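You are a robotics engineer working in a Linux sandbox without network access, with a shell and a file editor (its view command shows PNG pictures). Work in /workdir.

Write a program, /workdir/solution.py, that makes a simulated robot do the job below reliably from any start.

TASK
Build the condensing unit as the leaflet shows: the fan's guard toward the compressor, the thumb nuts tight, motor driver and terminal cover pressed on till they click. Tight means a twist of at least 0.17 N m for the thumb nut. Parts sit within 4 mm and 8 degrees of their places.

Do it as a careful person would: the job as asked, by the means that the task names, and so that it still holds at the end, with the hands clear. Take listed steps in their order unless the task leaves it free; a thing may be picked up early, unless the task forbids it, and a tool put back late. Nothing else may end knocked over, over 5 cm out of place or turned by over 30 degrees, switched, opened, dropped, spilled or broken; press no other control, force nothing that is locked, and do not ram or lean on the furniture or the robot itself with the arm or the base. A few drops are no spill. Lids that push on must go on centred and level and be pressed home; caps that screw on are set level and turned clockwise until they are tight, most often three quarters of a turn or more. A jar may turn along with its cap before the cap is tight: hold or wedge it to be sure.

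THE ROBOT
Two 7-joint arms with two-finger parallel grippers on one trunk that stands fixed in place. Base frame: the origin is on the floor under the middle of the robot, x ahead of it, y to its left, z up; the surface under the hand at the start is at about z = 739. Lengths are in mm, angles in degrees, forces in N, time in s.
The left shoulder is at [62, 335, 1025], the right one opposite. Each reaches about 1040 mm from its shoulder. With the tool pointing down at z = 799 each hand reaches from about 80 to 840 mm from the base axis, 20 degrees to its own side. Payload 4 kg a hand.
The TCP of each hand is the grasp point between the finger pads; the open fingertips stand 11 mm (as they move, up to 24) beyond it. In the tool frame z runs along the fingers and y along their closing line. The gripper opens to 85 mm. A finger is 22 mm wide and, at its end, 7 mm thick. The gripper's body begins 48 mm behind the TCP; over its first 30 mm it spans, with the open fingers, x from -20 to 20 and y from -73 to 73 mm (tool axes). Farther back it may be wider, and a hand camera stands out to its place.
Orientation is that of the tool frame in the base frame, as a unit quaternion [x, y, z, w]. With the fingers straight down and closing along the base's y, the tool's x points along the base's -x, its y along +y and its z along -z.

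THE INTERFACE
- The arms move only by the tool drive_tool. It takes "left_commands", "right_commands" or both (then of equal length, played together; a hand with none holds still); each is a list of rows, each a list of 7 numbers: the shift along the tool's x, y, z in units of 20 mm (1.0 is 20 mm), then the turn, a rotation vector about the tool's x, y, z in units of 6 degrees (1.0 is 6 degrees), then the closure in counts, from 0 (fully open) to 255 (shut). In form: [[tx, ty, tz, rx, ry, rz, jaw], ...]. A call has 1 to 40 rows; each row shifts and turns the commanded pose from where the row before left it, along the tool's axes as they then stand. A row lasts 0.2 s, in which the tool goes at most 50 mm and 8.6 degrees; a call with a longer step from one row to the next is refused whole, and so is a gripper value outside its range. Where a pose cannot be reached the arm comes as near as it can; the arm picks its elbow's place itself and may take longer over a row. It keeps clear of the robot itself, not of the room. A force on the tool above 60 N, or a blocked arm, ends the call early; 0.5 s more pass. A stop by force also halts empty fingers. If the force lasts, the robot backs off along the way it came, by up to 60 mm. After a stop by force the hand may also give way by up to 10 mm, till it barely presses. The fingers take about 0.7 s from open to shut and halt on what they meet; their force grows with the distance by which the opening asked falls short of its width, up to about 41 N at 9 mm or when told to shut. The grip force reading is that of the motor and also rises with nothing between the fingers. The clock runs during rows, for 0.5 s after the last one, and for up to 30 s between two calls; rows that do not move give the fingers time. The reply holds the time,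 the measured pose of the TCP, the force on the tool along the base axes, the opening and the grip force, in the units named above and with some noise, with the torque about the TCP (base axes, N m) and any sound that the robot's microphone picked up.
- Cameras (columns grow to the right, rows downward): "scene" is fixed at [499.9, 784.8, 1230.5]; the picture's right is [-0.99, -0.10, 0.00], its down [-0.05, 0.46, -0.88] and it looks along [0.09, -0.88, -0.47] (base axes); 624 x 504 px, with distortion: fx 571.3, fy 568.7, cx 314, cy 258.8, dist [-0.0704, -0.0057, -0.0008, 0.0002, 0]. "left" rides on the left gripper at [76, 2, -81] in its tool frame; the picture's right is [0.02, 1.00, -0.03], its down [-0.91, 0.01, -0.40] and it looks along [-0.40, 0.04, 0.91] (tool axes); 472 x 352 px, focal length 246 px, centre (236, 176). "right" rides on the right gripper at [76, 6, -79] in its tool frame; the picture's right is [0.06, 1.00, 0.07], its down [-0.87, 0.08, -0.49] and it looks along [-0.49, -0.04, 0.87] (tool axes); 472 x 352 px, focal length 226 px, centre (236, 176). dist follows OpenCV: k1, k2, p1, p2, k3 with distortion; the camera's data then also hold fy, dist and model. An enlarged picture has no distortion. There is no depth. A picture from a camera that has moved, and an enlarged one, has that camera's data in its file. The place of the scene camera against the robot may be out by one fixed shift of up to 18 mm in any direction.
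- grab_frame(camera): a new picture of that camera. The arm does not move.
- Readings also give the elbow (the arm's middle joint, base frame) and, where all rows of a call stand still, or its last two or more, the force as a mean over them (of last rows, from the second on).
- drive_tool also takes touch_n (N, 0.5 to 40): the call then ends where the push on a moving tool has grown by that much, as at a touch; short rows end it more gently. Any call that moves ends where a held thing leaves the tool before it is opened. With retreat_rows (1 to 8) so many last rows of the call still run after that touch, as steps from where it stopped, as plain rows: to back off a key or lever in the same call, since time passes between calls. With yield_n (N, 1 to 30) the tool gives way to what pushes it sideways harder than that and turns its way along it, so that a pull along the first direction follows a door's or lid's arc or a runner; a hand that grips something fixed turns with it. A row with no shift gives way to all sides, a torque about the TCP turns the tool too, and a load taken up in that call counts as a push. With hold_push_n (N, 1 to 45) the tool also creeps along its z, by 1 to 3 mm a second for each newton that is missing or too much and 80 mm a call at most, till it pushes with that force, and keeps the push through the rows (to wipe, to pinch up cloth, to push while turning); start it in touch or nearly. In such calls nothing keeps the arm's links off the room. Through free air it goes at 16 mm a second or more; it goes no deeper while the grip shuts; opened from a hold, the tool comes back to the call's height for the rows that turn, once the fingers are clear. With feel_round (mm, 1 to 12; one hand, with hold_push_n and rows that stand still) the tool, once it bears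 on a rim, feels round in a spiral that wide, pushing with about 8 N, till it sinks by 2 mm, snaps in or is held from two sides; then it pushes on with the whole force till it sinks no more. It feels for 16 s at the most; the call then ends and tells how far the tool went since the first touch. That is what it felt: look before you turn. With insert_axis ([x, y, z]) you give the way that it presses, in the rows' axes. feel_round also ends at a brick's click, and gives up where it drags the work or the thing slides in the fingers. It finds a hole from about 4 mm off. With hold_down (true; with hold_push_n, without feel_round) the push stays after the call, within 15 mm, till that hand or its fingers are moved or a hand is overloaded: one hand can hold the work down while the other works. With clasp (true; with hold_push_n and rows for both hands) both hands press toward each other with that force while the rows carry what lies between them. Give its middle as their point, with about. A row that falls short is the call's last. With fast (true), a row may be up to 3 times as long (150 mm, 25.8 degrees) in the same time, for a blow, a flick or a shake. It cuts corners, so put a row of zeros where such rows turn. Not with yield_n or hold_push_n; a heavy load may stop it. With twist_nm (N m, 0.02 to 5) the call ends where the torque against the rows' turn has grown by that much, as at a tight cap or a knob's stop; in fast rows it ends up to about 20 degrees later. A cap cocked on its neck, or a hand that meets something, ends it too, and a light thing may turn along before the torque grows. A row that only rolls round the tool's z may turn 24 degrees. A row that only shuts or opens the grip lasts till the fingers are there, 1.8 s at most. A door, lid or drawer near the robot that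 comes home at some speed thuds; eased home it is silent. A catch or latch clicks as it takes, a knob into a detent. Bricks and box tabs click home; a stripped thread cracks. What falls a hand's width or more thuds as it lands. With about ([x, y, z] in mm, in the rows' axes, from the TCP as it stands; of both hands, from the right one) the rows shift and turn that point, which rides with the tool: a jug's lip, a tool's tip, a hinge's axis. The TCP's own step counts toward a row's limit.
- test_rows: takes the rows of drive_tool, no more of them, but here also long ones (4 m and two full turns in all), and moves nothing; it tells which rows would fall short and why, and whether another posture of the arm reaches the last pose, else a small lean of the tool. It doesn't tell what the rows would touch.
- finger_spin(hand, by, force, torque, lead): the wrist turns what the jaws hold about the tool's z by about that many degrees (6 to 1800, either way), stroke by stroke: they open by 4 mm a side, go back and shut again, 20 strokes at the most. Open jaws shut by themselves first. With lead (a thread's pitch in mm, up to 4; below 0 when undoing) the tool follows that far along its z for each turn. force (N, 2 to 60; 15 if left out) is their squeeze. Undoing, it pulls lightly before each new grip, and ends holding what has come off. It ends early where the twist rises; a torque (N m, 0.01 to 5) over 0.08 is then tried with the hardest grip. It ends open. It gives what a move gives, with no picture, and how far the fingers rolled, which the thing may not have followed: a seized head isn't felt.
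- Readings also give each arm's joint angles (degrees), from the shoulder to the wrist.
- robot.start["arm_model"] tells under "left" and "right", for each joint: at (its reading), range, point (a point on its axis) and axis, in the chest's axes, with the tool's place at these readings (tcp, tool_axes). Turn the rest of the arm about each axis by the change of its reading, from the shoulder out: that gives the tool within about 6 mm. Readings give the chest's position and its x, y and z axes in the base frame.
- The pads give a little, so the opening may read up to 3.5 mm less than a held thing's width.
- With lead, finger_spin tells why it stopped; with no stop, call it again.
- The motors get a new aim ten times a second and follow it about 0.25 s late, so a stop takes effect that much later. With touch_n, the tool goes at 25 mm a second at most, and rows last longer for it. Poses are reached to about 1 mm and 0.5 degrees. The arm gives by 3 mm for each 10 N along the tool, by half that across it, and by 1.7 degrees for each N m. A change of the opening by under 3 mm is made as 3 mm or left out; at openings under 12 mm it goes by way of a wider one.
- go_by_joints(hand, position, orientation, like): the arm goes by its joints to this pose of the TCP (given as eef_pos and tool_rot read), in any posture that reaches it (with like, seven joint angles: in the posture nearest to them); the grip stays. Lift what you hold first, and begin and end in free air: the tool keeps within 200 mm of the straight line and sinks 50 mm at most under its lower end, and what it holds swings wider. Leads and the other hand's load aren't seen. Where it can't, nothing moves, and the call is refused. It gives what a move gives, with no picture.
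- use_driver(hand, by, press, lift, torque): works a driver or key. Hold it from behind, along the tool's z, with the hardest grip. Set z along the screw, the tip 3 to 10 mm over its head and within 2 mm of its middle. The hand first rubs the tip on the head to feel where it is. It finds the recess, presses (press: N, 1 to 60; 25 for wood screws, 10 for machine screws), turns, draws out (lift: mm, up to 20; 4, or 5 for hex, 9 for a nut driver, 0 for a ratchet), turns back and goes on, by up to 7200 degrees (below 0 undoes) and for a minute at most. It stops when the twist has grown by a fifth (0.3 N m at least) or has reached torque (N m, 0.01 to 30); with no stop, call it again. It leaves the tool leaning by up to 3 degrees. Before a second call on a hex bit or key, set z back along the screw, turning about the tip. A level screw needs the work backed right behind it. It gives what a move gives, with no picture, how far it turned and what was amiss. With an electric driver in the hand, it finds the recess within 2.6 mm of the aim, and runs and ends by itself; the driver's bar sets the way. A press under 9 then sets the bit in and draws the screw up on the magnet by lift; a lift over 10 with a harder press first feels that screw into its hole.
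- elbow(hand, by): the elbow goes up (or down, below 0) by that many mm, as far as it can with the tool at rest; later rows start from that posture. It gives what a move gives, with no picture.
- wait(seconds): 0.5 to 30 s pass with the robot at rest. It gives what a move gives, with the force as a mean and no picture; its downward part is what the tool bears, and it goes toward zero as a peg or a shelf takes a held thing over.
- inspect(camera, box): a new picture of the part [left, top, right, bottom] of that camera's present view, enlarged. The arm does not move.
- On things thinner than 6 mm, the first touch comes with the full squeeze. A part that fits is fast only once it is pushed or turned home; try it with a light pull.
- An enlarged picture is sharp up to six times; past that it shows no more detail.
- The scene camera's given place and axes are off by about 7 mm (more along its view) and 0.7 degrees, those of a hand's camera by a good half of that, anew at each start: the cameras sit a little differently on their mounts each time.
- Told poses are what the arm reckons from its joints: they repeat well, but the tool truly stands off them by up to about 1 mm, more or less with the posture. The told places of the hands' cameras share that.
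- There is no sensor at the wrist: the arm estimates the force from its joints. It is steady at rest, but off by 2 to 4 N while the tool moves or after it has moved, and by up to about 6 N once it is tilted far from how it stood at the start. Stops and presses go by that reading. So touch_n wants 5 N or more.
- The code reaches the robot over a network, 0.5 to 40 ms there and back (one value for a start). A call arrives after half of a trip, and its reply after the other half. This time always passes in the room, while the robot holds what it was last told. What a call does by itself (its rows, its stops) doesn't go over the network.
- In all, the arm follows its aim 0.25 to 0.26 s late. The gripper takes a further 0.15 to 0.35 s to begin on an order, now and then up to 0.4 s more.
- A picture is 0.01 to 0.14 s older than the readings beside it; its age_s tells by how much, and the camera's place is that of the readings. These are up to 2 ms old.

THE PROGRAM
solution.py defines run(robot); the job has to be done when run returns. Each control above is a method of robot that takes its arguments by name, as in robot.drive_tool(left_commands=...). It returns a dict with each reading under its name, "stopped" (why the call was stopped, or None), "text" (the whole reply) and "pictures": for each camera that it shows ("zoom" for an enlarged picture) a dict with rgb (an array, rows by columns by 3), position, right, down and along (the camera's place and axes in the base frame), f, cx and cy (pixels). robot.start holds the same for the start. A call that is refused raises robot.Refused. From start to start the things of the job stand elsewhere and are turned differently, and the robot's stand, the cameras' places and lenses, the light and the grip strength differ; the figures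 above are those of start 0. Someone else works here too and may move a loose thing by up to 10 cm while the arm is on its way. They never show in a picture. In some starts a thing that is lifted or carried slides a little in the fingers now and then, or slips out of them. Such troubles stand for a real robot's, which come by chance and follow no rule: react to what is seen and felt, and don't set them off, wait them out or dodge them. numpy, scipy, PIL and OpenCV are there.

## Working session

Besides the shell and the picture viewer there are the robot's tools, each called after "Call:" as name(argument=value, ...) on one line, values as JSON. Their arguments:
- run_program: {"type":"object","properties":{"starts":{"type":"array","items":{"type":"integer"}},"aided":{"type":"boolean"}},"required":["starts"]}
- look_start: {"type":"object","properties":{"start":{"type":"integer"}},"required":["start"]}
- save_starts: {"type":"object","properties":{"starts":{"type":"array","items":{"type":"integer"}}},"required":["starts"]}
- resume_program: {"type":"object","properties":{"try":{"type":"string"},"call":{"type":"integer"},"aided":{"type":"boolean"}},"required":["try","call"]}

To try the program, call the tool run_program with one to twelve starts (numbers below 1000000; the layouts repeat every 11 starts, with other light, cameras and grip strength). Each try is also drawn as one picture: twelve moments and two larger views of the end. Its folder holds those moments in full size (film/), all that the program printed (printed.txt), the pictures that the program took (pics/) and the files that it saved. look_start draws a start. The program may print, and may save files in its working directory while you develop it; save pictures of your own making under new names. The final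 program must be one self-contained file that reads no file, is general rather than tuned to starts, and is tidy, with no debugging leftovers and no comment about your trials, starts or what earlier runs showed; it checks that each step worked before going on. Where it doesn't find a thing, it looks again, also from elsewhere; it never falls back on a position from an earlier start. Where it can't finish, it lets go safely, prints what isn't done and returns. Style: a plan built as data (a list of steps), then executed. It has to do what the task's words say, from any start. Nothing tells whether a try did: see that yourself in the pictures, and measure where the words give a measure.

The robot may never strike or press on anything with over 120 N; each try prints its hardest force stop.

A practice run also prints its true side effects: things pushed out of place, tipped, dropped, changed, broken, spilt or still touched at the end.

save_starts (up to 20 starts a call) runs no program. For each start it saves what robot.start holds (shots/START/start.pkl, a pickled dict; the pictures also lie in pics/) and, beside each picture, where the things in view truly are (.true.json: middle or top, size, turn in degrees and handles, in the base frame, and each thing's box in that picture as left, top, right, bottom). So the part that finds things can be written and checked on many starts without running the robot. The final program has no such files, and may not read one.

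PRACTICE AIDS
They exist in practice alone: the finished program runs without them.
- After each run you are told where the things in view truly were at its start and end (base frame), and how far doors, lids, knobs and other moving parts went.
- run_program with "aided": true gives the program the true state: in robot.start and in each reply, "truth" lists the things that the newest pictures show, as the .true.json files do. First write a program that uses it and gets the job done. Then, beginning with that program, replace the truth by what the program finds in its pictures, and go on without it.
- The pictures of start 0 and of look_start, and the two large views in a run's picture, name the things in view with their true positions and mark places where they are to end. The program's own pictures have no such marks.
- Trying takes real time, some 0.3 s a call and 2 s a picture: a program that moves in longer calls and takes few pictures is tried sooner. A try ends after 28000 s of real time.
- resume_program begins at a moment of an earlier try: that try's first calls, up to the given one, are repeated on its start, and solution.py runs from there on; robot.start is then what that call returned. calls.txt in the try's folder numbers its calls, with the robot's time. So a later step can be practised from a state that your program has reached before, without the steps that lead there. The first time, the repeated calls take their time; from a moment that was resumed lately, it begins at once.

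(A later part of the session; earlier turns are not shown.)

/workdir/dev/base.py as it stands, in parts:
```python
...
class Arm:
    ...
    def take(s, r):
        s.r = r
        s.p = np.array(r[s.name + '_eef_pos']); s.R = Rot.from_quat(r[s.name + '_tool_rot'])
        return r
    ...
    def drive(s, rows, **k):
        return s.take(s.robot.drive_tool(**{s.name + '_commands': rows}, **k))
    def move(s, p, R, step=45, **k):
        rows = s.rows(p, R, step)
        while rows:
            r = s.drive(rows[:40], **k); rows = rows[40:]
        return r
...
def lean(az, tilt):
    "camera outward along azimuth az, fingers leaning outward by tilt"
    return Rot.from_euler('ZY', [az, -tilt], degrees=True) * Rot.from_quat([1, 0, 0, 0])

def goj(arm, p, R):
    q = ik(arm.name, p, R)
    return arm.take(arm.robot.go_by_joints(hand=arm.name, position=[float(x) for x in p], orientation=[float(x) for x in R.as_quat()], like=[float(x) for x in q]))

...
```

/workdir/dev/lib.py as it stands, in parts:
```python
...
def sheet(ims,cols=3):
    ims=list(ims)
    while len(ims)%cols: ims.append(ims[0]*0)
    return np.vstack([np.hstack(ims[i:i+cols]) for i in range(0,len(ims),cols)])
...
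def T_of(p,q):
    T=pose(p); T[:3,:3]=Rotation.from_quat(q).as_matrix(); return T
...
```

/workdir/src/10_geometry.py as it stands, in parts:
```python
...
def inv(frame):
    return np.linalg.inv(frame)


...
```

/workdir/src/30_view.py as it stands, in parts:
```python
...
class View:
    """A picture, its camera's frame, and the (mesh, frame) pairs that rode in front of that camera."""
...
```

View /workdir/view/a.png

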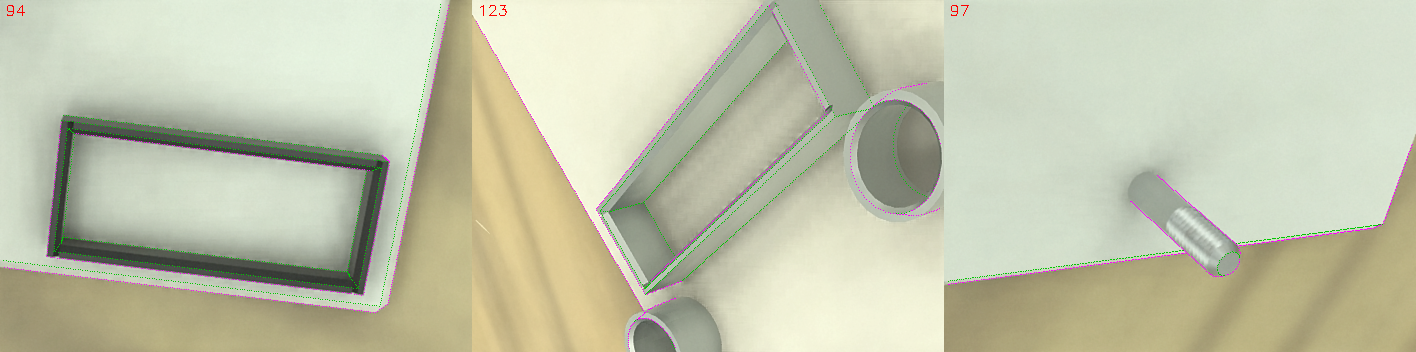

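```bash
cd /workdir; cat dev/base.py > solution.py; cat >> solution.py <<'E'

def run(robot):
    np.set_printoptions(precision=2, suppress=True)
    L, R = Arm(robot, 'left'), Arm(robot, 'right')
    goj(L, [400, 430, 1050], lean(0, 10)); goj(R, [500, -400, 1050], lean(0, 20))
    Q = lean(0, 15)
    def show(tag):
        r = R.r; print(tag, r['t'], R.p, (Q.inv() * R.R).as_rotvec(degrees=True), r['right_ft_force'], r['right_wrist_torque'], r['stopped'], [k for k in r if not k.startswith(('left_', 'right_', 'chest', 'right joints')) and k not in ('t', 'text', 'stopped', 'truth', 'pictures')])
    R.move([570, -150, 830], Q); show('move')
    for i in range(3): R.drive([[0]*7]); show('zero')
    for i in range(2): R.take(robot.wait(seconds=1)); show('wait')
    for i in range(4): R.drive([[0, .01, 0, 0, 0, 0, 0]]); show('y-.2')
    for i in range(4): R.drive([[0, -.01, 0, 0, 0, 0, 0]]); show('y+.2')
    for i in range(3): R.drive([[0, 0, 0, 0, 0, .2/6, 0]]); show('rz.2')
    for i in range(4): R.move([575, -155, 820], Q); show('goto')
    R.jaw = 200; R.drive([[0]*6+[200]]); show('jaw')
    R.move([575, -155, 750], Q, step=4, touch_n=6); show('touch')
    R.drive([[0]*6+[200]]*3); show('zero')
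    for i in range(3): R.move(R.p - [0, 0, 1], R.R); show('1mm')
    R.move(R.p + [0, 0, 10], Q); show('up')
    R.move([575, -155, 750], Q, step=1, touch_n=6); show('slow touch')
    R.move(R.p + [0, 0, 100], Q)
    Z = 738.8; s = .9406
    P = np.array([742, -101, Z]) + Rot.from_euler('z', -80, degrees=True).apply([-22*s, -68*s, 12*s])
    R.jaw = 255
    R.move(P + [0, 0, 120], lean(20, 0)); R.move(P + [0, 0, 32], lean(20, 0))
    R.move(P + [-110, 0, 32], lean(20, 0), step=5)
    R.move(R.p + [3, 0, 0], R.R)
    R.move(R.p + [0, 0, 150], R.R)
E
```

```text
(no output)
```

Call:
run_program(starts=[0], aided=true)

```text
start 0: the program ran to its end; ended at 59 s after 37 calls; force stops 0; side effects: none; picture: runs/007_start0/film.png
truly, at the start (base frame, mm): compressor mount middle [553.0, -300.0, 746.0], turned -79.0 degrees; compressor mount middle [604.0, -345.0, 746.0], turned -85.0 degrees; compressor mount middle [514.0, -421.0, 746.0], turned -91.0 degrees; small compressor middle [696.0, -388.0, 792.0], turned -118.0 degrees; guarded fan middle [699.0, 115.0, 782.0], turned -120.0 degrees; finned condenser middle [689.0, 255.0, 806.0], turned 88.0 degrees; small receiver middle [751.0, 195.0, 806.0], turned -68.0 degrees; discharge pipe middle [691.0, 315.0, 764.0], turned 178.0 degrees; liquid pipe middle [636.0, 195.0, 765.0], turned 178.0 degrees; thumb nut middle [481.0, -259.0, 746.0], turned -94.0 degrees; thumb nut middle [607.0, -547.0, 746.0], turned -70.0 degrees; thumb nut middle [555.0, -381.0, 746.0], turned -90.0 degrees; terminal cover middle [498.0, -304.0, 747.0], turned -121.0 degrees; motor driver middle [707.0, -522.0, 762.0], turned -25.0 degrees; base pan middle [742.0, -101.0, 759.0], turned -80.0 degrees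; leaflet middle [931.0, -515.0, 863.0], turned -123.0 degrees
truly, at the end (base frame, mm): compressor mount middle [553.0, -300.0, 746.0], turned -79.0 degrees; compressor mount middle [604.0, -345.0, 746.0], turned -85.0 degrees; compressor mount middle [514.0, -421.0, 746.0], turned -91.0 degrees; small compressor middle [696.0, -388.0, 792.0], turned -118.0 degrees; guarded fan middle [699.0, 115.0, 782.0], turned -120.0 degrees; finned condenser middle [689.0, 255.0, 806.0], turned 88.0 degrees; small receiver middle [751.0, 195.0, 806.0], turned -68.0 degrees; discharge pipe middle [691.0, 315.0, 764.0], turned 178.0 degrees; liquid pipe middle [636.0, 195.0, 765.0], turned 178.0 degrees; thumb nut middle [481.0, -259.0, 746.0], turned -94.0 degrees; thumb nut middle [555.0, -381.0, 746.0], turned -90.0 degrees; terminal cover middle [498.0, -304.0, 747.0], turned -121.0 degrees; motor driver middle [707.0, -522.0, 762.0], turned -25.0 degrees; base pan middle [646.0, -101.0, 759.0], turned -76.0 degrees; parts board middle [689.0, 251.0, 746.0], turned -92.0 degrees
[0.7, 1.1, 0.6] [-0.09, 0.32, -0.09] None []
y-.2 26.2 [ 569.1 -150.4  831. ] [ 0.   -0.07  0.  ] [0.8, 1.1, 0.5] [-0.1, 0.32, -0.09] None []
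y-.2 27.0 [ 569.1 -150.4  831. ] [ 0.   -0.07  0.  ] [0.7, 1.0, 0.5] [-0.1, 0.31, -0.07] None []
y+.2 27.7 [ 569.1 -150.4  831. ] [ 0.   -0.07  0.  ] [0.8, 1.0, 0.5] [-0.08, 0.32, -0.08] None []
y+.2 28.4 [ 569.1 -150.4  831. ] [ 0.   -0.07  0.  ] [0.7, 1.0, 0.5] [-0.09, 0.31, -0.08] None []
y+.2 29.2 [ 569.1 -150.4  831. ] [ 0.   -0.07  0.  ] [0.7, 0.9, 0.6] [-0.08, 0.32, -0.08] None []
y+.2 29.9 [ 569.1 -150.4  831. ] [ 0.   -0.07  0.  ] [0.7, 1.0, 0.5] [-0.09, 0.3, -0.08] None []
rz.2 30.6 [ 569.1 -150.4  831. ] [ 0.   -0.07  0.  ] [0.8, 1.0, 0.5] [-0.09, 0.32, -0.08] None []
rz.2 31.4 [ 569.1 -150.4  831. ] [ 0.   -0.07  0.  ] [0.8, 1.1, 0.4] [-0.09, 0.31, -0.08] None []
rz.2 32.1 [ 569.2 -149.7  830.7] [ 0.38 -0.18  0.63] [0.3, 0.8, 0.4] [-0.13, 0.19, -0.12] None []
goto 33.0 [ 575.1 -155.2  819.7] [ 0.   -0.18  0.  ] [1.3, 0.0, -0.9] [-0.12, 0.24, -0.2] None []
goto 33.7 [ 574.9 -155.1  820.7] [-0.44  0.4  -0.17] [0.2, -0.6, -0.6] [-0.09, 0.21, -0.06] None []
goto 34.4 [ 574.8 -154.7  819.6] [ 0.21 -0.18  0.14] [1.0, -0.5, -0.3] [-0.01, 0.03, -0.08] None []
goto 35.3 [ 574.8 -155.7  819.9] [-0.13  0.17  0.1 ] [1.0, 0.5, -2.3] [-0.15, -0.01, -0.18] None []
jaw 36.8 [ 574.8 -155.4  820.1] [-0.01  0.17  0.11] [0.5, 0.9, -2.5] [-0.19, -0.08, -0.21] None []
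touch 40.5 [ 575.4 -155.3  765.3] [ 0.04 -0.05 -0.34] [-0.5, 1.3, 0.0] [-0.24, -0.1, -0.28] stopped in row 16 (right hand): the force on the tool changed by as much as was asked; the commanded pose now lies on the row's line, as far along as the tool got ['stopped in row 16 (right hand)']
zero 41.7 [ 575.5 -155.3  765.2] [ 0.04  0.06 -0.34] [-0.6, 1.2, 0.1] [-0.25, -0.1, -0.28] None []
1mm 42.4 [ 575.6 -155.2  765.2] [ 0.04  0.06 -0.34] [-0.9, 1.2, 2.4] [-0.29, -0.07, -0.3] None []
1mm 43.1 [ 575.6 -155.2  765.2] [ 0.04  0.06 -0.34] [-1.4, 0.9, 4.5] [-0.27, -0.05, -0.27] None []
1mm 43.9 [ 575.6 -155.2  765.2] [ 0.04  0.06 -0.34] [-2.0, 0.8, 6.2] [-0.29, -0.01, -0.31] None []
up 44.6 [ 575.  -155.8  772.4] [-0.01  0.06  0.11] [-0.7, 1.5, -1.2] [-0.14, -0.13, -0.26] None []
slow touch 47.3 [ 575.1 -155.5  765.1] [-0.01  0.06  0.11] [-0.2, 0.2, 1.1] [-0.05, 0.04, -0.18] stopped in row 11 (right hand): the force on the tool changed by as much as was asked; the commanded pose now lies on the row's line, as far along as the tool got ['stopped in row 11 (right hand)']
```

Call:
save_starts(starts=[11,12,13,14,15,16,17,18,19,20,21,22,33,44,55,66,1001,1002,50003,700004])

```text
shots/11: start.pkl, pics/000_scene.true.json, pics/000_right.true.json, pics/000_left.true.json
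shots/12: start.pkl, pics/000_scene.true.json, pics/000_right.true.json, pics/000_left.true.json
shots/13: start.pkl, pics/000_scene.true.json, pics/000_right.true.json, pics/000_left.true.json
shots/14: start.pkl, pics/000_scene.true.json, pics/000_right.true.json, pics/000_left.true.json
shots/15: start.pkl, pics/000_scene.true.json, pics/000_right.true.json, pics/000_left.true.json
shots/16: start.pkl, pics/000_scene.true.json, pics/000_right.true.json, pics/000_left.true.json
shots/17: start.pkl, pics/000_scene.true.json, pics/000_right.true.json, pics/000_left.true.json
shots/18: start.pkl, pics/000_scene.true.json, pics/000_right.true.json, pics/000_left.true.json
shots/19: start.pkl, pics/000_scene.true.json, pics/000_right.true.json, pics/000_left.true.json
shots/20: start.pkl, pics/000_scene.true.json, pics/000_right.true.json, pics/000_left.true.json
shots/21: start.pkl, pics/000_scene.true.json, pics/000_right.true.json, pics/000_left.true.json
shots/22: start.pkl, pics/000_scene.true.json, pics/000_right.true.json, pics/000_left.true.json
shots/33: start.pkl, pics/000_scene.true.json, pics/000_right.true.json, pics/000_left.true.json
shots/44: start.pkl, pics/000_scene.true.json, pics/000_right.true.json, pics/000_left.true.json
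shots/55: start.pkl, pics/000_scene.true.json, pics/000_right.true.json, pics/000_left.true.json
shots/66: start.pkl, pics/000_scene.true.json, pics/000_right.true.json, pics/000_left.true.json
shots/1001: start.pkl, pics/000_scene.true.json, pics/000_right.true.json, pics/000_left.true.json
shots/1002: start.pkl, pics/000_scene.true.json, pics/000_right.true.json, pics/000_left.true.json
shots/50003: start.pkl, pics/000_scene.true.json, pics/000_right.true.json, pics/000_left.true.json
shots/700004: start.pkl, pics/000_scene.true.json, pics/000_right.true.json, pics/000_left.true.json
```

```bash
cd /workdir; head -9 runs/007_start0/printed.txt; cat > dev/t.py <<'E'
exec(open('/workdir/dev/lib.py').read())
for s in [0,11,22,33,44,1,12,1002,10,21]:
    d=pickle.load(open(f'shots/{s}/start.pkl','rb')); th={}
    for c in ['scene','left','right']:
        for t in json.load(open(f'shots/{s}/pics/000_{c}.true.json'))['things']: th[t['name']]=t
    print(s,[(th[n]['centre'],th[n]['yaw'],th[n]['size'][1]) for n in ('base pan','guarded fan','terminal cover') if n in th],d['pictures']['left']['f'])
o=[]
for f in glob.glob('shots/*/start.pkl'):
    d=pickle.load(open(f,'rb'))
    for a in ('left','right'):
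        C=inv(T_of(d[a+'_eef_pos'],d[a+'_tool_rot']))@View(d['pictures'][a]).frame
        o.append([*C[:3,3],*np.degrees(np.arcsin(C[:2,2])),d['pictures'][a]['f']])
print(np.min(o,0),np.max(o,0))
ims=[]
for s in [11,22,33,44,55,66,1001,12,13,14,15,16,17,18,19,20]:
    d=pickle.load(open(f'shots/{s}/start.pkl','rb')); ims.append(cv2.resize(d['pictures']['right' if s%2 else 'left']['rgb'][:,:,::-1],None,fx=.75,fy=.75,interpolation=cv2.INTER_AREA))
cv2.imwrite('view/a.png',sheet(ims,4))
E
python3 dev/t.py
```

```text
move 18.1 [ 568.6 -150.2  830.5] [ 0.   -0.07  0.  ] [0.2, 1.0, 0.3] [-0.02, 0.27, -0.25] None []
zero 19.5 [ 569.1 -150.4  831. ] [ 0.   -0.07  0.  ] [0.7, 1.0, 0.5] [-0.09, 0.3, -0.1] None []
zero 20.3 [ 569.1 -150.4  831. ] [ 0.   -0.07  0.  ] [0.7, 1.0, 0.5] [-0.09, 0.32, -0.07] None []
zero 21.0 [ 569.1 -150.4  831. ] [ 0.   -0.07  0.  ] [0.8, 1.0, 0.5] [-0.1, 0.32, -0.08] None []
wait 22.5 [ 569.1 -150.4  831. ] [ 0.   -0.07  0.  ] [0.7, 1.1, 0.6] [-0.11, 0.31, -0.08] None []
wait 24.1 [ 569.1 -150.4  831. ] [ 0.   -0.07  0.  ] [0.8, 1.1, 0.6] [-0.09, 0.33, -0.08] None []
y-.2 24.8 [ 569.1 -150.4  831. ] [ 0.   -0.07  0.  ] [0.8, 1.0, 0.6] [-0.09, 0.31, -0.09] None []
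y-.2 25.5 [ 569.1 -150.4  831. ] [ 0.   -0.07  0.  ] [0.7, 1.1, 0.6] [-0.09, 0.32, -0.09] None []
y-.2 26.2 [ 569.1 -150.4  831. ] [ 0.   -0.07  0.  ] [0.8, 1.1, 0.5] [-0.1, 0.32, -0.09] None []
0 [([742.0, -101.0, 759.0], -80.0, 188.0), ([699.0, 115.0, 782.0], -120.0, 87.0), ([498.0, -304.0, 747.0], -121.0, 24.0)] 246.4
11 [([742.0, -101.0, 759.0], -80.0, 188.0), ([699.0, 115.0, 782.0], -120.0, 87.0), ([498.0, -304.0, 747.0], -121.0, 24.0)] 246.5
22 [([742.0, -101.0, 759.0], -80.0, 188.0), ([699.0, 115.0, 782.0], -120.0, 87.0), ([498.0, -304.0, 747.0], -121.0, 24.0)] 272.3
33 [([742.0, -101.0, 759.0], -80.0, 188.0), ([699.0, 115.0, 782.0], -120.0, 87.0), ([498.0, -304.0, 747.0], -121.0, 24.0)] 217.9
44 [([742.0, -101.0, 759.0], -80.0, 188.0), ([699.0, 115.0, 782.0], -120.0, 87.0), ([498.0, -304.0, 747.0], -121.0, 24.0)] 230.9
1 [([766.0, 165.0, 756.0], -127.0, 200.0), ([653.0, 343.0, 781.0], -78.0, 92.0), ([697.0, -214.0, 743.0], -95.0, 25.0)] 218.0
12 [([653.0, 343.0, 781.0], -78.0, 92.0), ([697.0, -214.0, 743.0], -95.0, 25.0)] 228.7
1002 [([653.0, 343.0, 781.0], -78.0, 92.0), ([697.0, -214.0, 743.0], -95.0, 25.0)] 238.8
10 [([738.0, 82.0, 789.0], -107.0, 98.0), ([547.0, -309.0, 750.0], -129.0, 27.0)] 264.9
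21 [([738.0, 82.0, 789.0], -107.0, 98.0), ([547.0, -309.0, 750.0], -129.0, 27.0)] 239.8
[ 73.31  -5.93 -85.06 -30.36  -3.96 215.7 ] [ 85.07   6.04 -77.45 -20.56   3.82 273.8 ]
```

View /workdir/view/a.png

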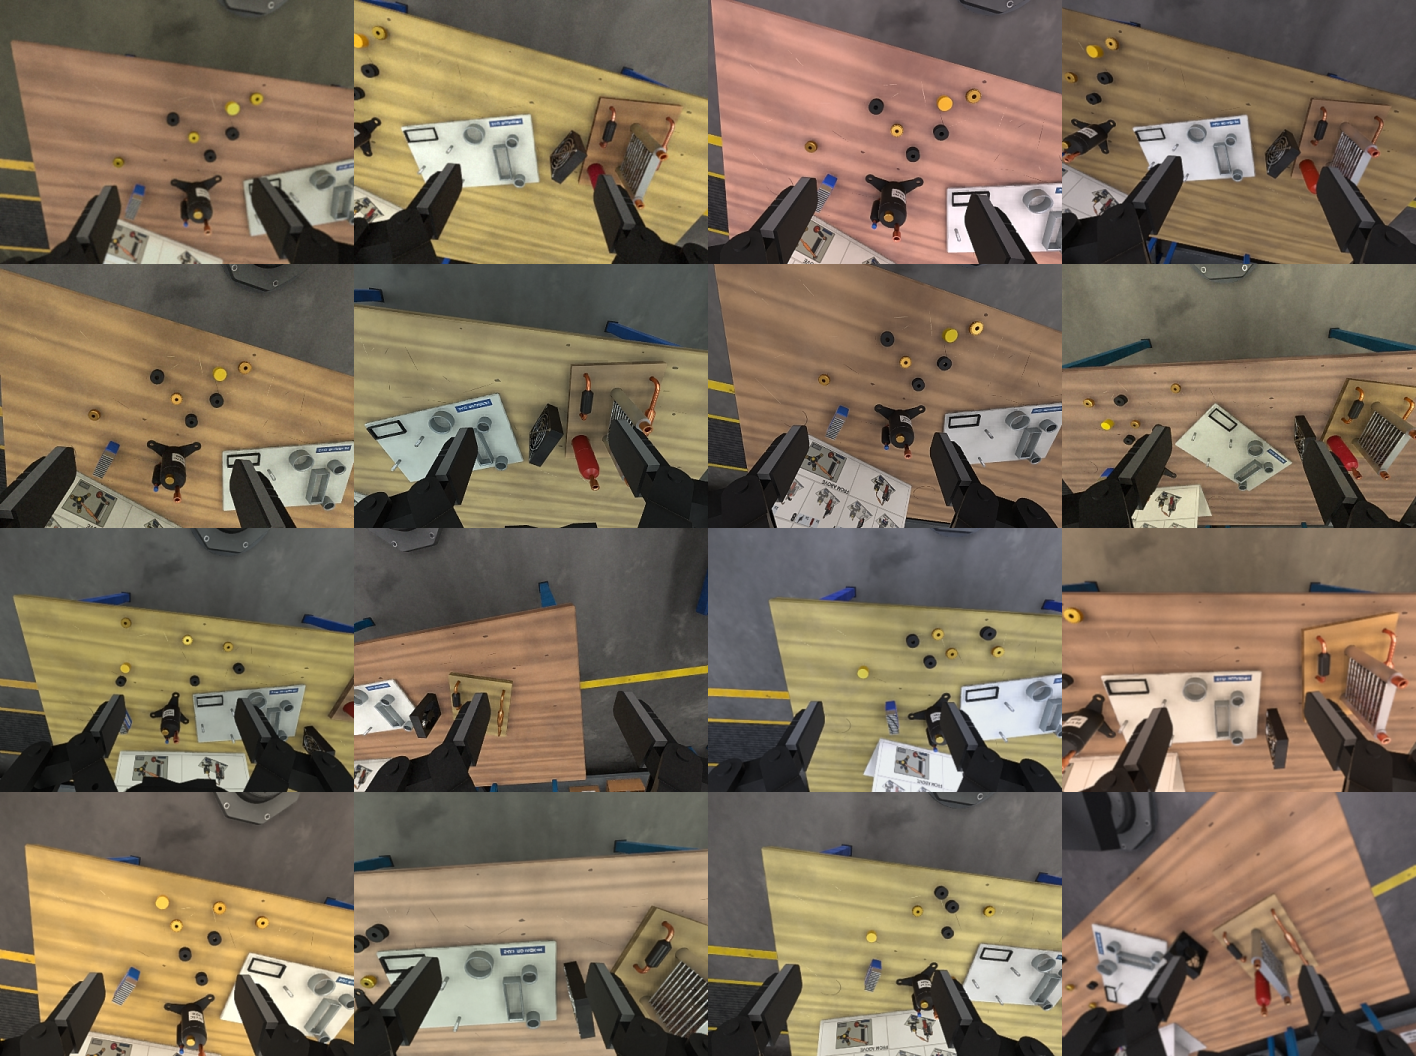

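```bash
cd /workdir; cat dev/base.py > solution.py; cat >> solution.py <<'E'

def run(robot):
    np.set_printoptions(precision=2, suppress=True)
    L, R = Arm(robot, 'left'), Arm(robot, 'right')
    goj(L, [400, 430, 1050], lean(0, 10))
    Q = lean(0, 15); cmd = np.array([700, -150, 1000.])
    goj(R, cmd, Q)
    def show(tag):
        r = R.r; print(tag, R.p - cmd, (Q.inv() * R.R).as_rotvec(degrees=True), r['right_ft_force'], r['right_wrist_torque'][2])
    def go(d, n=1, z=0, **k):
        nonlocal cmd
        cmd = cmd + d
        R.drive([[*map(float, Q.inv().apply(d) / 20 / n), 0, 0, 0, 0]] * n + [[0]*7]*z, **k); show(f'{d} {n} {z} {k}')
    go([0, 0, 0])
    for i in range(8): go([0, 0, -.5])
    for i in range(5): go([0, 0, -1.5])
    for i in range(4): go([0, 0, -5], 1, 2)
    for i in range(4): go([0, 0, -5], 10, 2)
    for i in range(3): go([0, 0, -5], 5, 0, touch_n=8)
    for i in range(8): go([.3, 0, 0])
    for i in range(3): go([0, 0, 20]); go([0, 0, -20])
    for i in range(2): go([0, 20, 0]); go([0, -20, 0])
    for i in range(3): go([0, 0, 0], 2, hold_push_n=5)
E
```

```text
(no output)
```

Call:
run_program(starts=[0], aided=true)

```text
start 0: the program ran to its end; ended at 61 s after 48 calls; force stops 0; side effects: none; picture: runs/009_start0/film.png
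truly, at the start (base frame, mm): compressor mount middle [553.0, -300.0, 746.0], turned -79.0 degrees; compressor mount middle [604.0, -345.0, 746.0], turned -85.0 degrees; compressor mount middle [514.0, -421.0, 746.0], turned -91.0 degrees; small compressor middle [696.0, -388.0, 792.0], turned -118.0 degrees; guarded fan middle [699.0, 115.0, 782.0], turned -120.0 degrees; finned condenser middle [689.0, 255.0, 806.0], turned 88.0 degrees; small receiver middle [751.0, 195.0, 806.0], turned -68.0 degrees; discharge pipe middle [691.0, 315.0, 764.0], turned 178.0 degrees; liquid pipe middle [636.0, 195.0, 765.0], turned 178.0 degrees; thumb nut middle [481.0, -259.0, 746.0], turned -94.0 degrees; thumb nut middle [607.0, -547.0, 746.0], turned -70.0 degrees; thumb nut middle [555.0, -381.0, 746.0], turned -90.0 degrees; terminal cover middle [498.0, -304.0, 747.0], turned -121.0 degrees; motor driver middle [707.0, -522.0, 762.0], turned -25.0 degrees; base pan middle [742.0, -101.0, 759.0], turned -80.0 degrees; leaflet middle [931.0, -515.0, 863.0], turned -123.0 degrees
truly, at the end (base frame, mm): compressor mount middle [553.0, -300.0, 746.0], turned -79.0 degrees; compressor mount middle [604.0, -345.0, 746.0], turned -85.0 degrees; compressor mount middle [514.0, -421.0, 746.0], turned -91.0 degrees; small compressor middle [696.0, -388.0, 792.0], turned -118.0 degrees; guarded fan middle [699.0, 115.0, 782.0], turned -120.0 degrees; finned condenser middle [689.0, 255.0, 806.0], turned 88.0 degrees; small receiver middle [751.0, 195.0, 806.0], turned -68.0 degrees; discharge pipe middle [691.0, 315.0, 764.0], turned 178.0 degrees; liquid pipe middle [636.0, 195.0, 765.0], turned 178.0 degrees; thumb nut middle [481.0, -259.0, 746.0], turned -94.0 degrees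; thumb nut middle [607.0, -547.0, 746.0], turned -70.0 degrees; thumb nut middle [555.0, -381.0, 746.0], turned -90.0 degrees; terminal cover middle [498.0, -304.0, 747.0], turned -121.0 degrees; motor driver middle [707.0, -522.0, 762.0], turned -25.0 degrees; base pan middle [742.0, -101.0, 759.0], turned -80.0 degrees; leaflet middle [931.0, -515.0, 863.0], turned -123.0 degrees
[0, 0, -5] 1 2 {} [0.7 0.3 0.1] [ 0.24  0.06 -0.08] [0.0, 0.2, -0.5] 0.11
[0, 0, -5] 1 2 {} [0.3 0.1 0.4] [ 0.24  0.06 -0.08] [1.1, 0.3, -1.5] -0.09
[0, 0, -5] 1 2 {} [0.3 0.2 0.2] [ 0.24  0.06 -0.08] [0.2, -0.2, -0.7] 0.05
[0, 0, -5] 10 2 {} [0.3 0.3 0.6] [ 0.24  0.06 -0.08] [0.0, -0.4, -0.3] 0.14
[0, 0, -5] 10 2 {} [0.3 0.2 0.4] [ 0.24  0.06 -0.08] [-0.3, -0.8, 0.4] 0.05
[0, 0, -5] 10 2 {} [1.3 0.4 0.2] [ 0.24  0.06 -0.08] [0.0, -0.7, 0.2] -0.14
[0, 0, -5] 10 2 {} [0.9 0.4 0.1] [ 0.24  0.06 -0.08] [-0.1, -1.1, 1.1] -0.08
[0, 0, -5] 5 0 {'touch_n': 8} [ 1.7 -0.1  0.3] [ 0.24  0.17 -0.08] [0.9, -0.1, -1.4] -0.1
[0, 0, -5] 5 0 {'touch_n': 8} [ 1.3 -0.1 -0.4] [ 0.24  0.06 -0.08] [0.6, -0.7, -1.0] -0.02
[0, 0, -5] 5 0 {'touch_n': 8} [ 1.3 -0.1 -0.5] [ 0.24  0.06 -0.08] [0.2, 0.3, -0.7] -0.15
[0.3, 0, 0] 1 0 {} [ 1.  -0.1 -0.4] [ 0.24  0.06 -0.08] [0.2, 0.3, -0.7] -0.14
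[0.3, 0, 0] 1 0 {} [ 0.7 -0.1 -0.3] [ 0.24  0.06 -0.08] [0.2, 0.4, -0.7] -0.15
[0.3, 0, 0] 1 0 {} [ 0.4 -0.1 -0.4] [ 0.24  0.06 -0.08] [0.2, 0.4, -0.7] -0.15
[0.3, 0, 0] 1 0 {} [ 1.1  0.1 -0.4] [ 0.24  0.06 -0.08] [0.0, 0.5, -1.0] -0.02
[0.3, 0, 0] 1 0 {} [ 0.8  0.1 -0.4] [ 0.24  0.06 -0.08] [0.0, 0.7, -1.1] -0.03
[0.3, 0, 0] 1 0 {} [ 0.5  0.1 -0.4] [ 0.24  0.06 -0.08] [0.0, 0.6, -1.1] -0.02
[0.3, 0, 0] 1 0 {} [ 1.2  0.2 -1.5] [ 0.24  0.06 -0.08] [0.1, 0.7, -0.2] 0.1
[0.3, 0, 0] 1 0 {} [ 0.9  0.2 -1.3] [ 0.24  0.06 -0.08] [0.0, 0.7, -0.1] 0.1
[0, 0, 20] 1 0 {} [ 1.6 -0.1 -1.7] [ 0.24  0.06 -0.08] [-0.7, 1.5, -2.1] -0.33
[0, 0, -20] 1 0 {} [ 0.8  0.1 -0.3] [ 0.24  0.17 -0.08] [0.4, 1.5, -1.5] -0.26
[0, 0, 20] 1 0 {} [ 1.1  0.  -0.9] [ 0.24  0.06 -0.08] [-0.7, 1.1, -1.7] -0.22
[0, 0, -20] 1 0 {} [ 0.7  0.1 -1.4] [ 0.24  0.06 -0.08] [-0.4, 1.4, -1.5] -0.16
[0, 0, 20] 1 0 {} [ 1.1 -0.1 -0.9] [ 0.24  0.06 -0.08] [-0.2, 1.4, -1.5] -0.34
[0, 0, -20] 1 0 {} [ 1.2  0.5 -0.1] [ 0.24  0.17 -0.08] [0.2, -0.5, 0.1] -0.09
[0, 20, 0] 1 0 {} [ 1.1 -0.3 -1.7] [ 0.13  0.06 -0.1 ] [0.2, 0.1, 0.9] -0.03
[0, -20, 0] 1 0 {} [ 0.5  0.2 -0.7] [ 0.13  0.06 -0.1 ] [1.4, 0.1, -0.6] -0.1
[0, 20, 0] 1 0 {} [ 0.5  0.2 -1.4] [ 0.01 -0.05 -0.11] [1.0, 0.0, -0.2] -0.03
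[0, -20, 0] 1 0 {} [ 0.6  0.  -0.6] [ 0.01 -0.05 -0.11] [-0.7, 1.3, -0.7] -0.24
[0, 0, 0] 2 0 {'hold_push_n': 5} [ 1.9  0.4 -5.5] [ 0.01 -0.05 -0.11] [-1.2, 0.2, 0.0] -0.2
[0, 0, 0] 2 0 {'hold_push_n': 5} [ 3.3  0.4 -9.6] [ 0.   -0.05  0.  ] [-0.5, -0.4, -0.5] -0.11
[0, 0, 0] 2 0 {'hold_push_n': 5} [  4.2  -0.5 -14.2] [ 0.   -0.18  0.  ] [0.7, -0.3, -0.6] -0.03
```

```bash
cd /workdir; head -24 $(ls -d runs/*/ | tail -1)printed.txt
```

```text
[0, 0, 0] 1 0 {} [ 0.3 -0.2 -0.1] [ 0.24  0.06 -0.08] [-0.6, 0.0, -0.7] -0.19
[0, 0, -0.5] 1 0 {} [ 0.3 -0.1  0.5] [ 0.24  0.06 -0.08] [-0.7, 0.0, -0.8] -0.18
[0, 0, -0.5] 1 0 {} [ 0.4 -0.1 -0.2] [ 0.24  0.06 -0.08] [-0.5, 0.3, -0.4] -0.14
[0, 0, -0.5] 1 0 {} [0.5 0.  0.4] [ 0.24  0.06 -0.08] [-0.6, 0.3, -0.6] -0.15
[0, 0, -0.5] 1 0 {} [ 0.3 -0.2 -0.1] [ 0.24  0.06 -0.08] [-0.9, 0.8, -0.4] -0.12
[0, 0, -0.5] 1 0 {} [ 0.4 -0.2  0.4] [ 0.24  0.06 -0.08] [-0.9, 0.9, -0.5] -0.13
[0, 0, -0.5] 1 0 {} [ 0.1  0.  -0.2] [ 0.24  0.06 -0.08] [-1.5, 0.8, -0.5] -0.21
[0, 0, -0.5] 1 0 {} [0.1 0.  0.3] [ 0.24  0.06 -0.08] [-1.4, 0.8, -0.6] -0.21
[0, 0, -0.5] 1 0 {} [ 0.3 -0.1 -0.1] [ 0.24  0.06 -0.08] [-1.3, 0.5, -0.4] -0.17
[0, 0, -1.5] 1 0 {} [0.5 0.1 0.1] [ 0.24  0.06 -0.08] [-1.3, 0.7, -0.5] -0.12
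[0, 0, -1.5] 1 0 {} [0.3 0.  0.2] [ 0.24  0.06 -0.08] [-1.0, 0.6, -0.6] -0.14
[0, 0, -1.5] 1 0 {} [0.6 0.2 0.5] [ 0.24  0.06 -0.08] [-1.3, 0.6, -0.3] -0.16
[0, 0, -1.5] 1 0 {} [0.5 0.2 0.7] [ 0.24  0.06 -0.08] [-0.9, 0.4, 0.2] -0.23
[0, 0, -1.5] 1 0 {} [ 0.1  0.1 -0.5] [ 0.24  0.06 -0.08] [-1.1, 0.5, -0.5] -0.13
[0, 0, -5] 1 2 {} [0.3 0.2 0.3] [ 0.24  0.06 -0.08] [-0.8, -0.8, -0.2] 0.0
[0, 0, -5] 1 2 {} [0.7 0.3 0.1] [ 0.24  0.06 -0.08] [0.0, 0.2, -0.5] 0.11
[0, 0, -5] 1 2 {} [0.3 0.1 0.4] [ 0.24  0.06 -0.08] [1.1, 0.3, -1.5] -0.09
[0, 0, -5] 1 2 {} [0.3 0.2 0.2] [ 0.24  0.06 -0.08] [0.2, -0.2, -0.7] 0.05
[0, 0, -5] 10 2 {} [0.3 0.3 0.6] [ 0.24  0.06 -0.08] [0.0, -0.4, -0.3] 0.14
[0, 0, -5] 10 2 {} [0.3 0.2 0.4] [ 0.24  0.06 -0.08] [-0.3, -0.8, 0.4] 0.05
[0, 0, -5] 10 2 {} [1.3 0.4 0.2] [ 0.24  0.06 -0.08] [0.0, -0.7, 0.2] -0.14
[0, 0, -5] 10 2 {} [0.9 0.4 0.1] [ 0.24  0.06 -0.08] [-0.1, -1.1, 1.1] -0.08
[0, 0, -5] 5 0 {'touch_n': 8} [ 1.7 -0.1  0.3] [ 0.24  0.17 -0.08] [0.9, -0.1, -1.4] -0.1
[0, 0, -5] 5 0 {'touch_n': 8} [ 1.3 -0.1 -0.4] [ 0.24  0.06 -0.08] [0.6, -0.7, -1.0] -0.02
```

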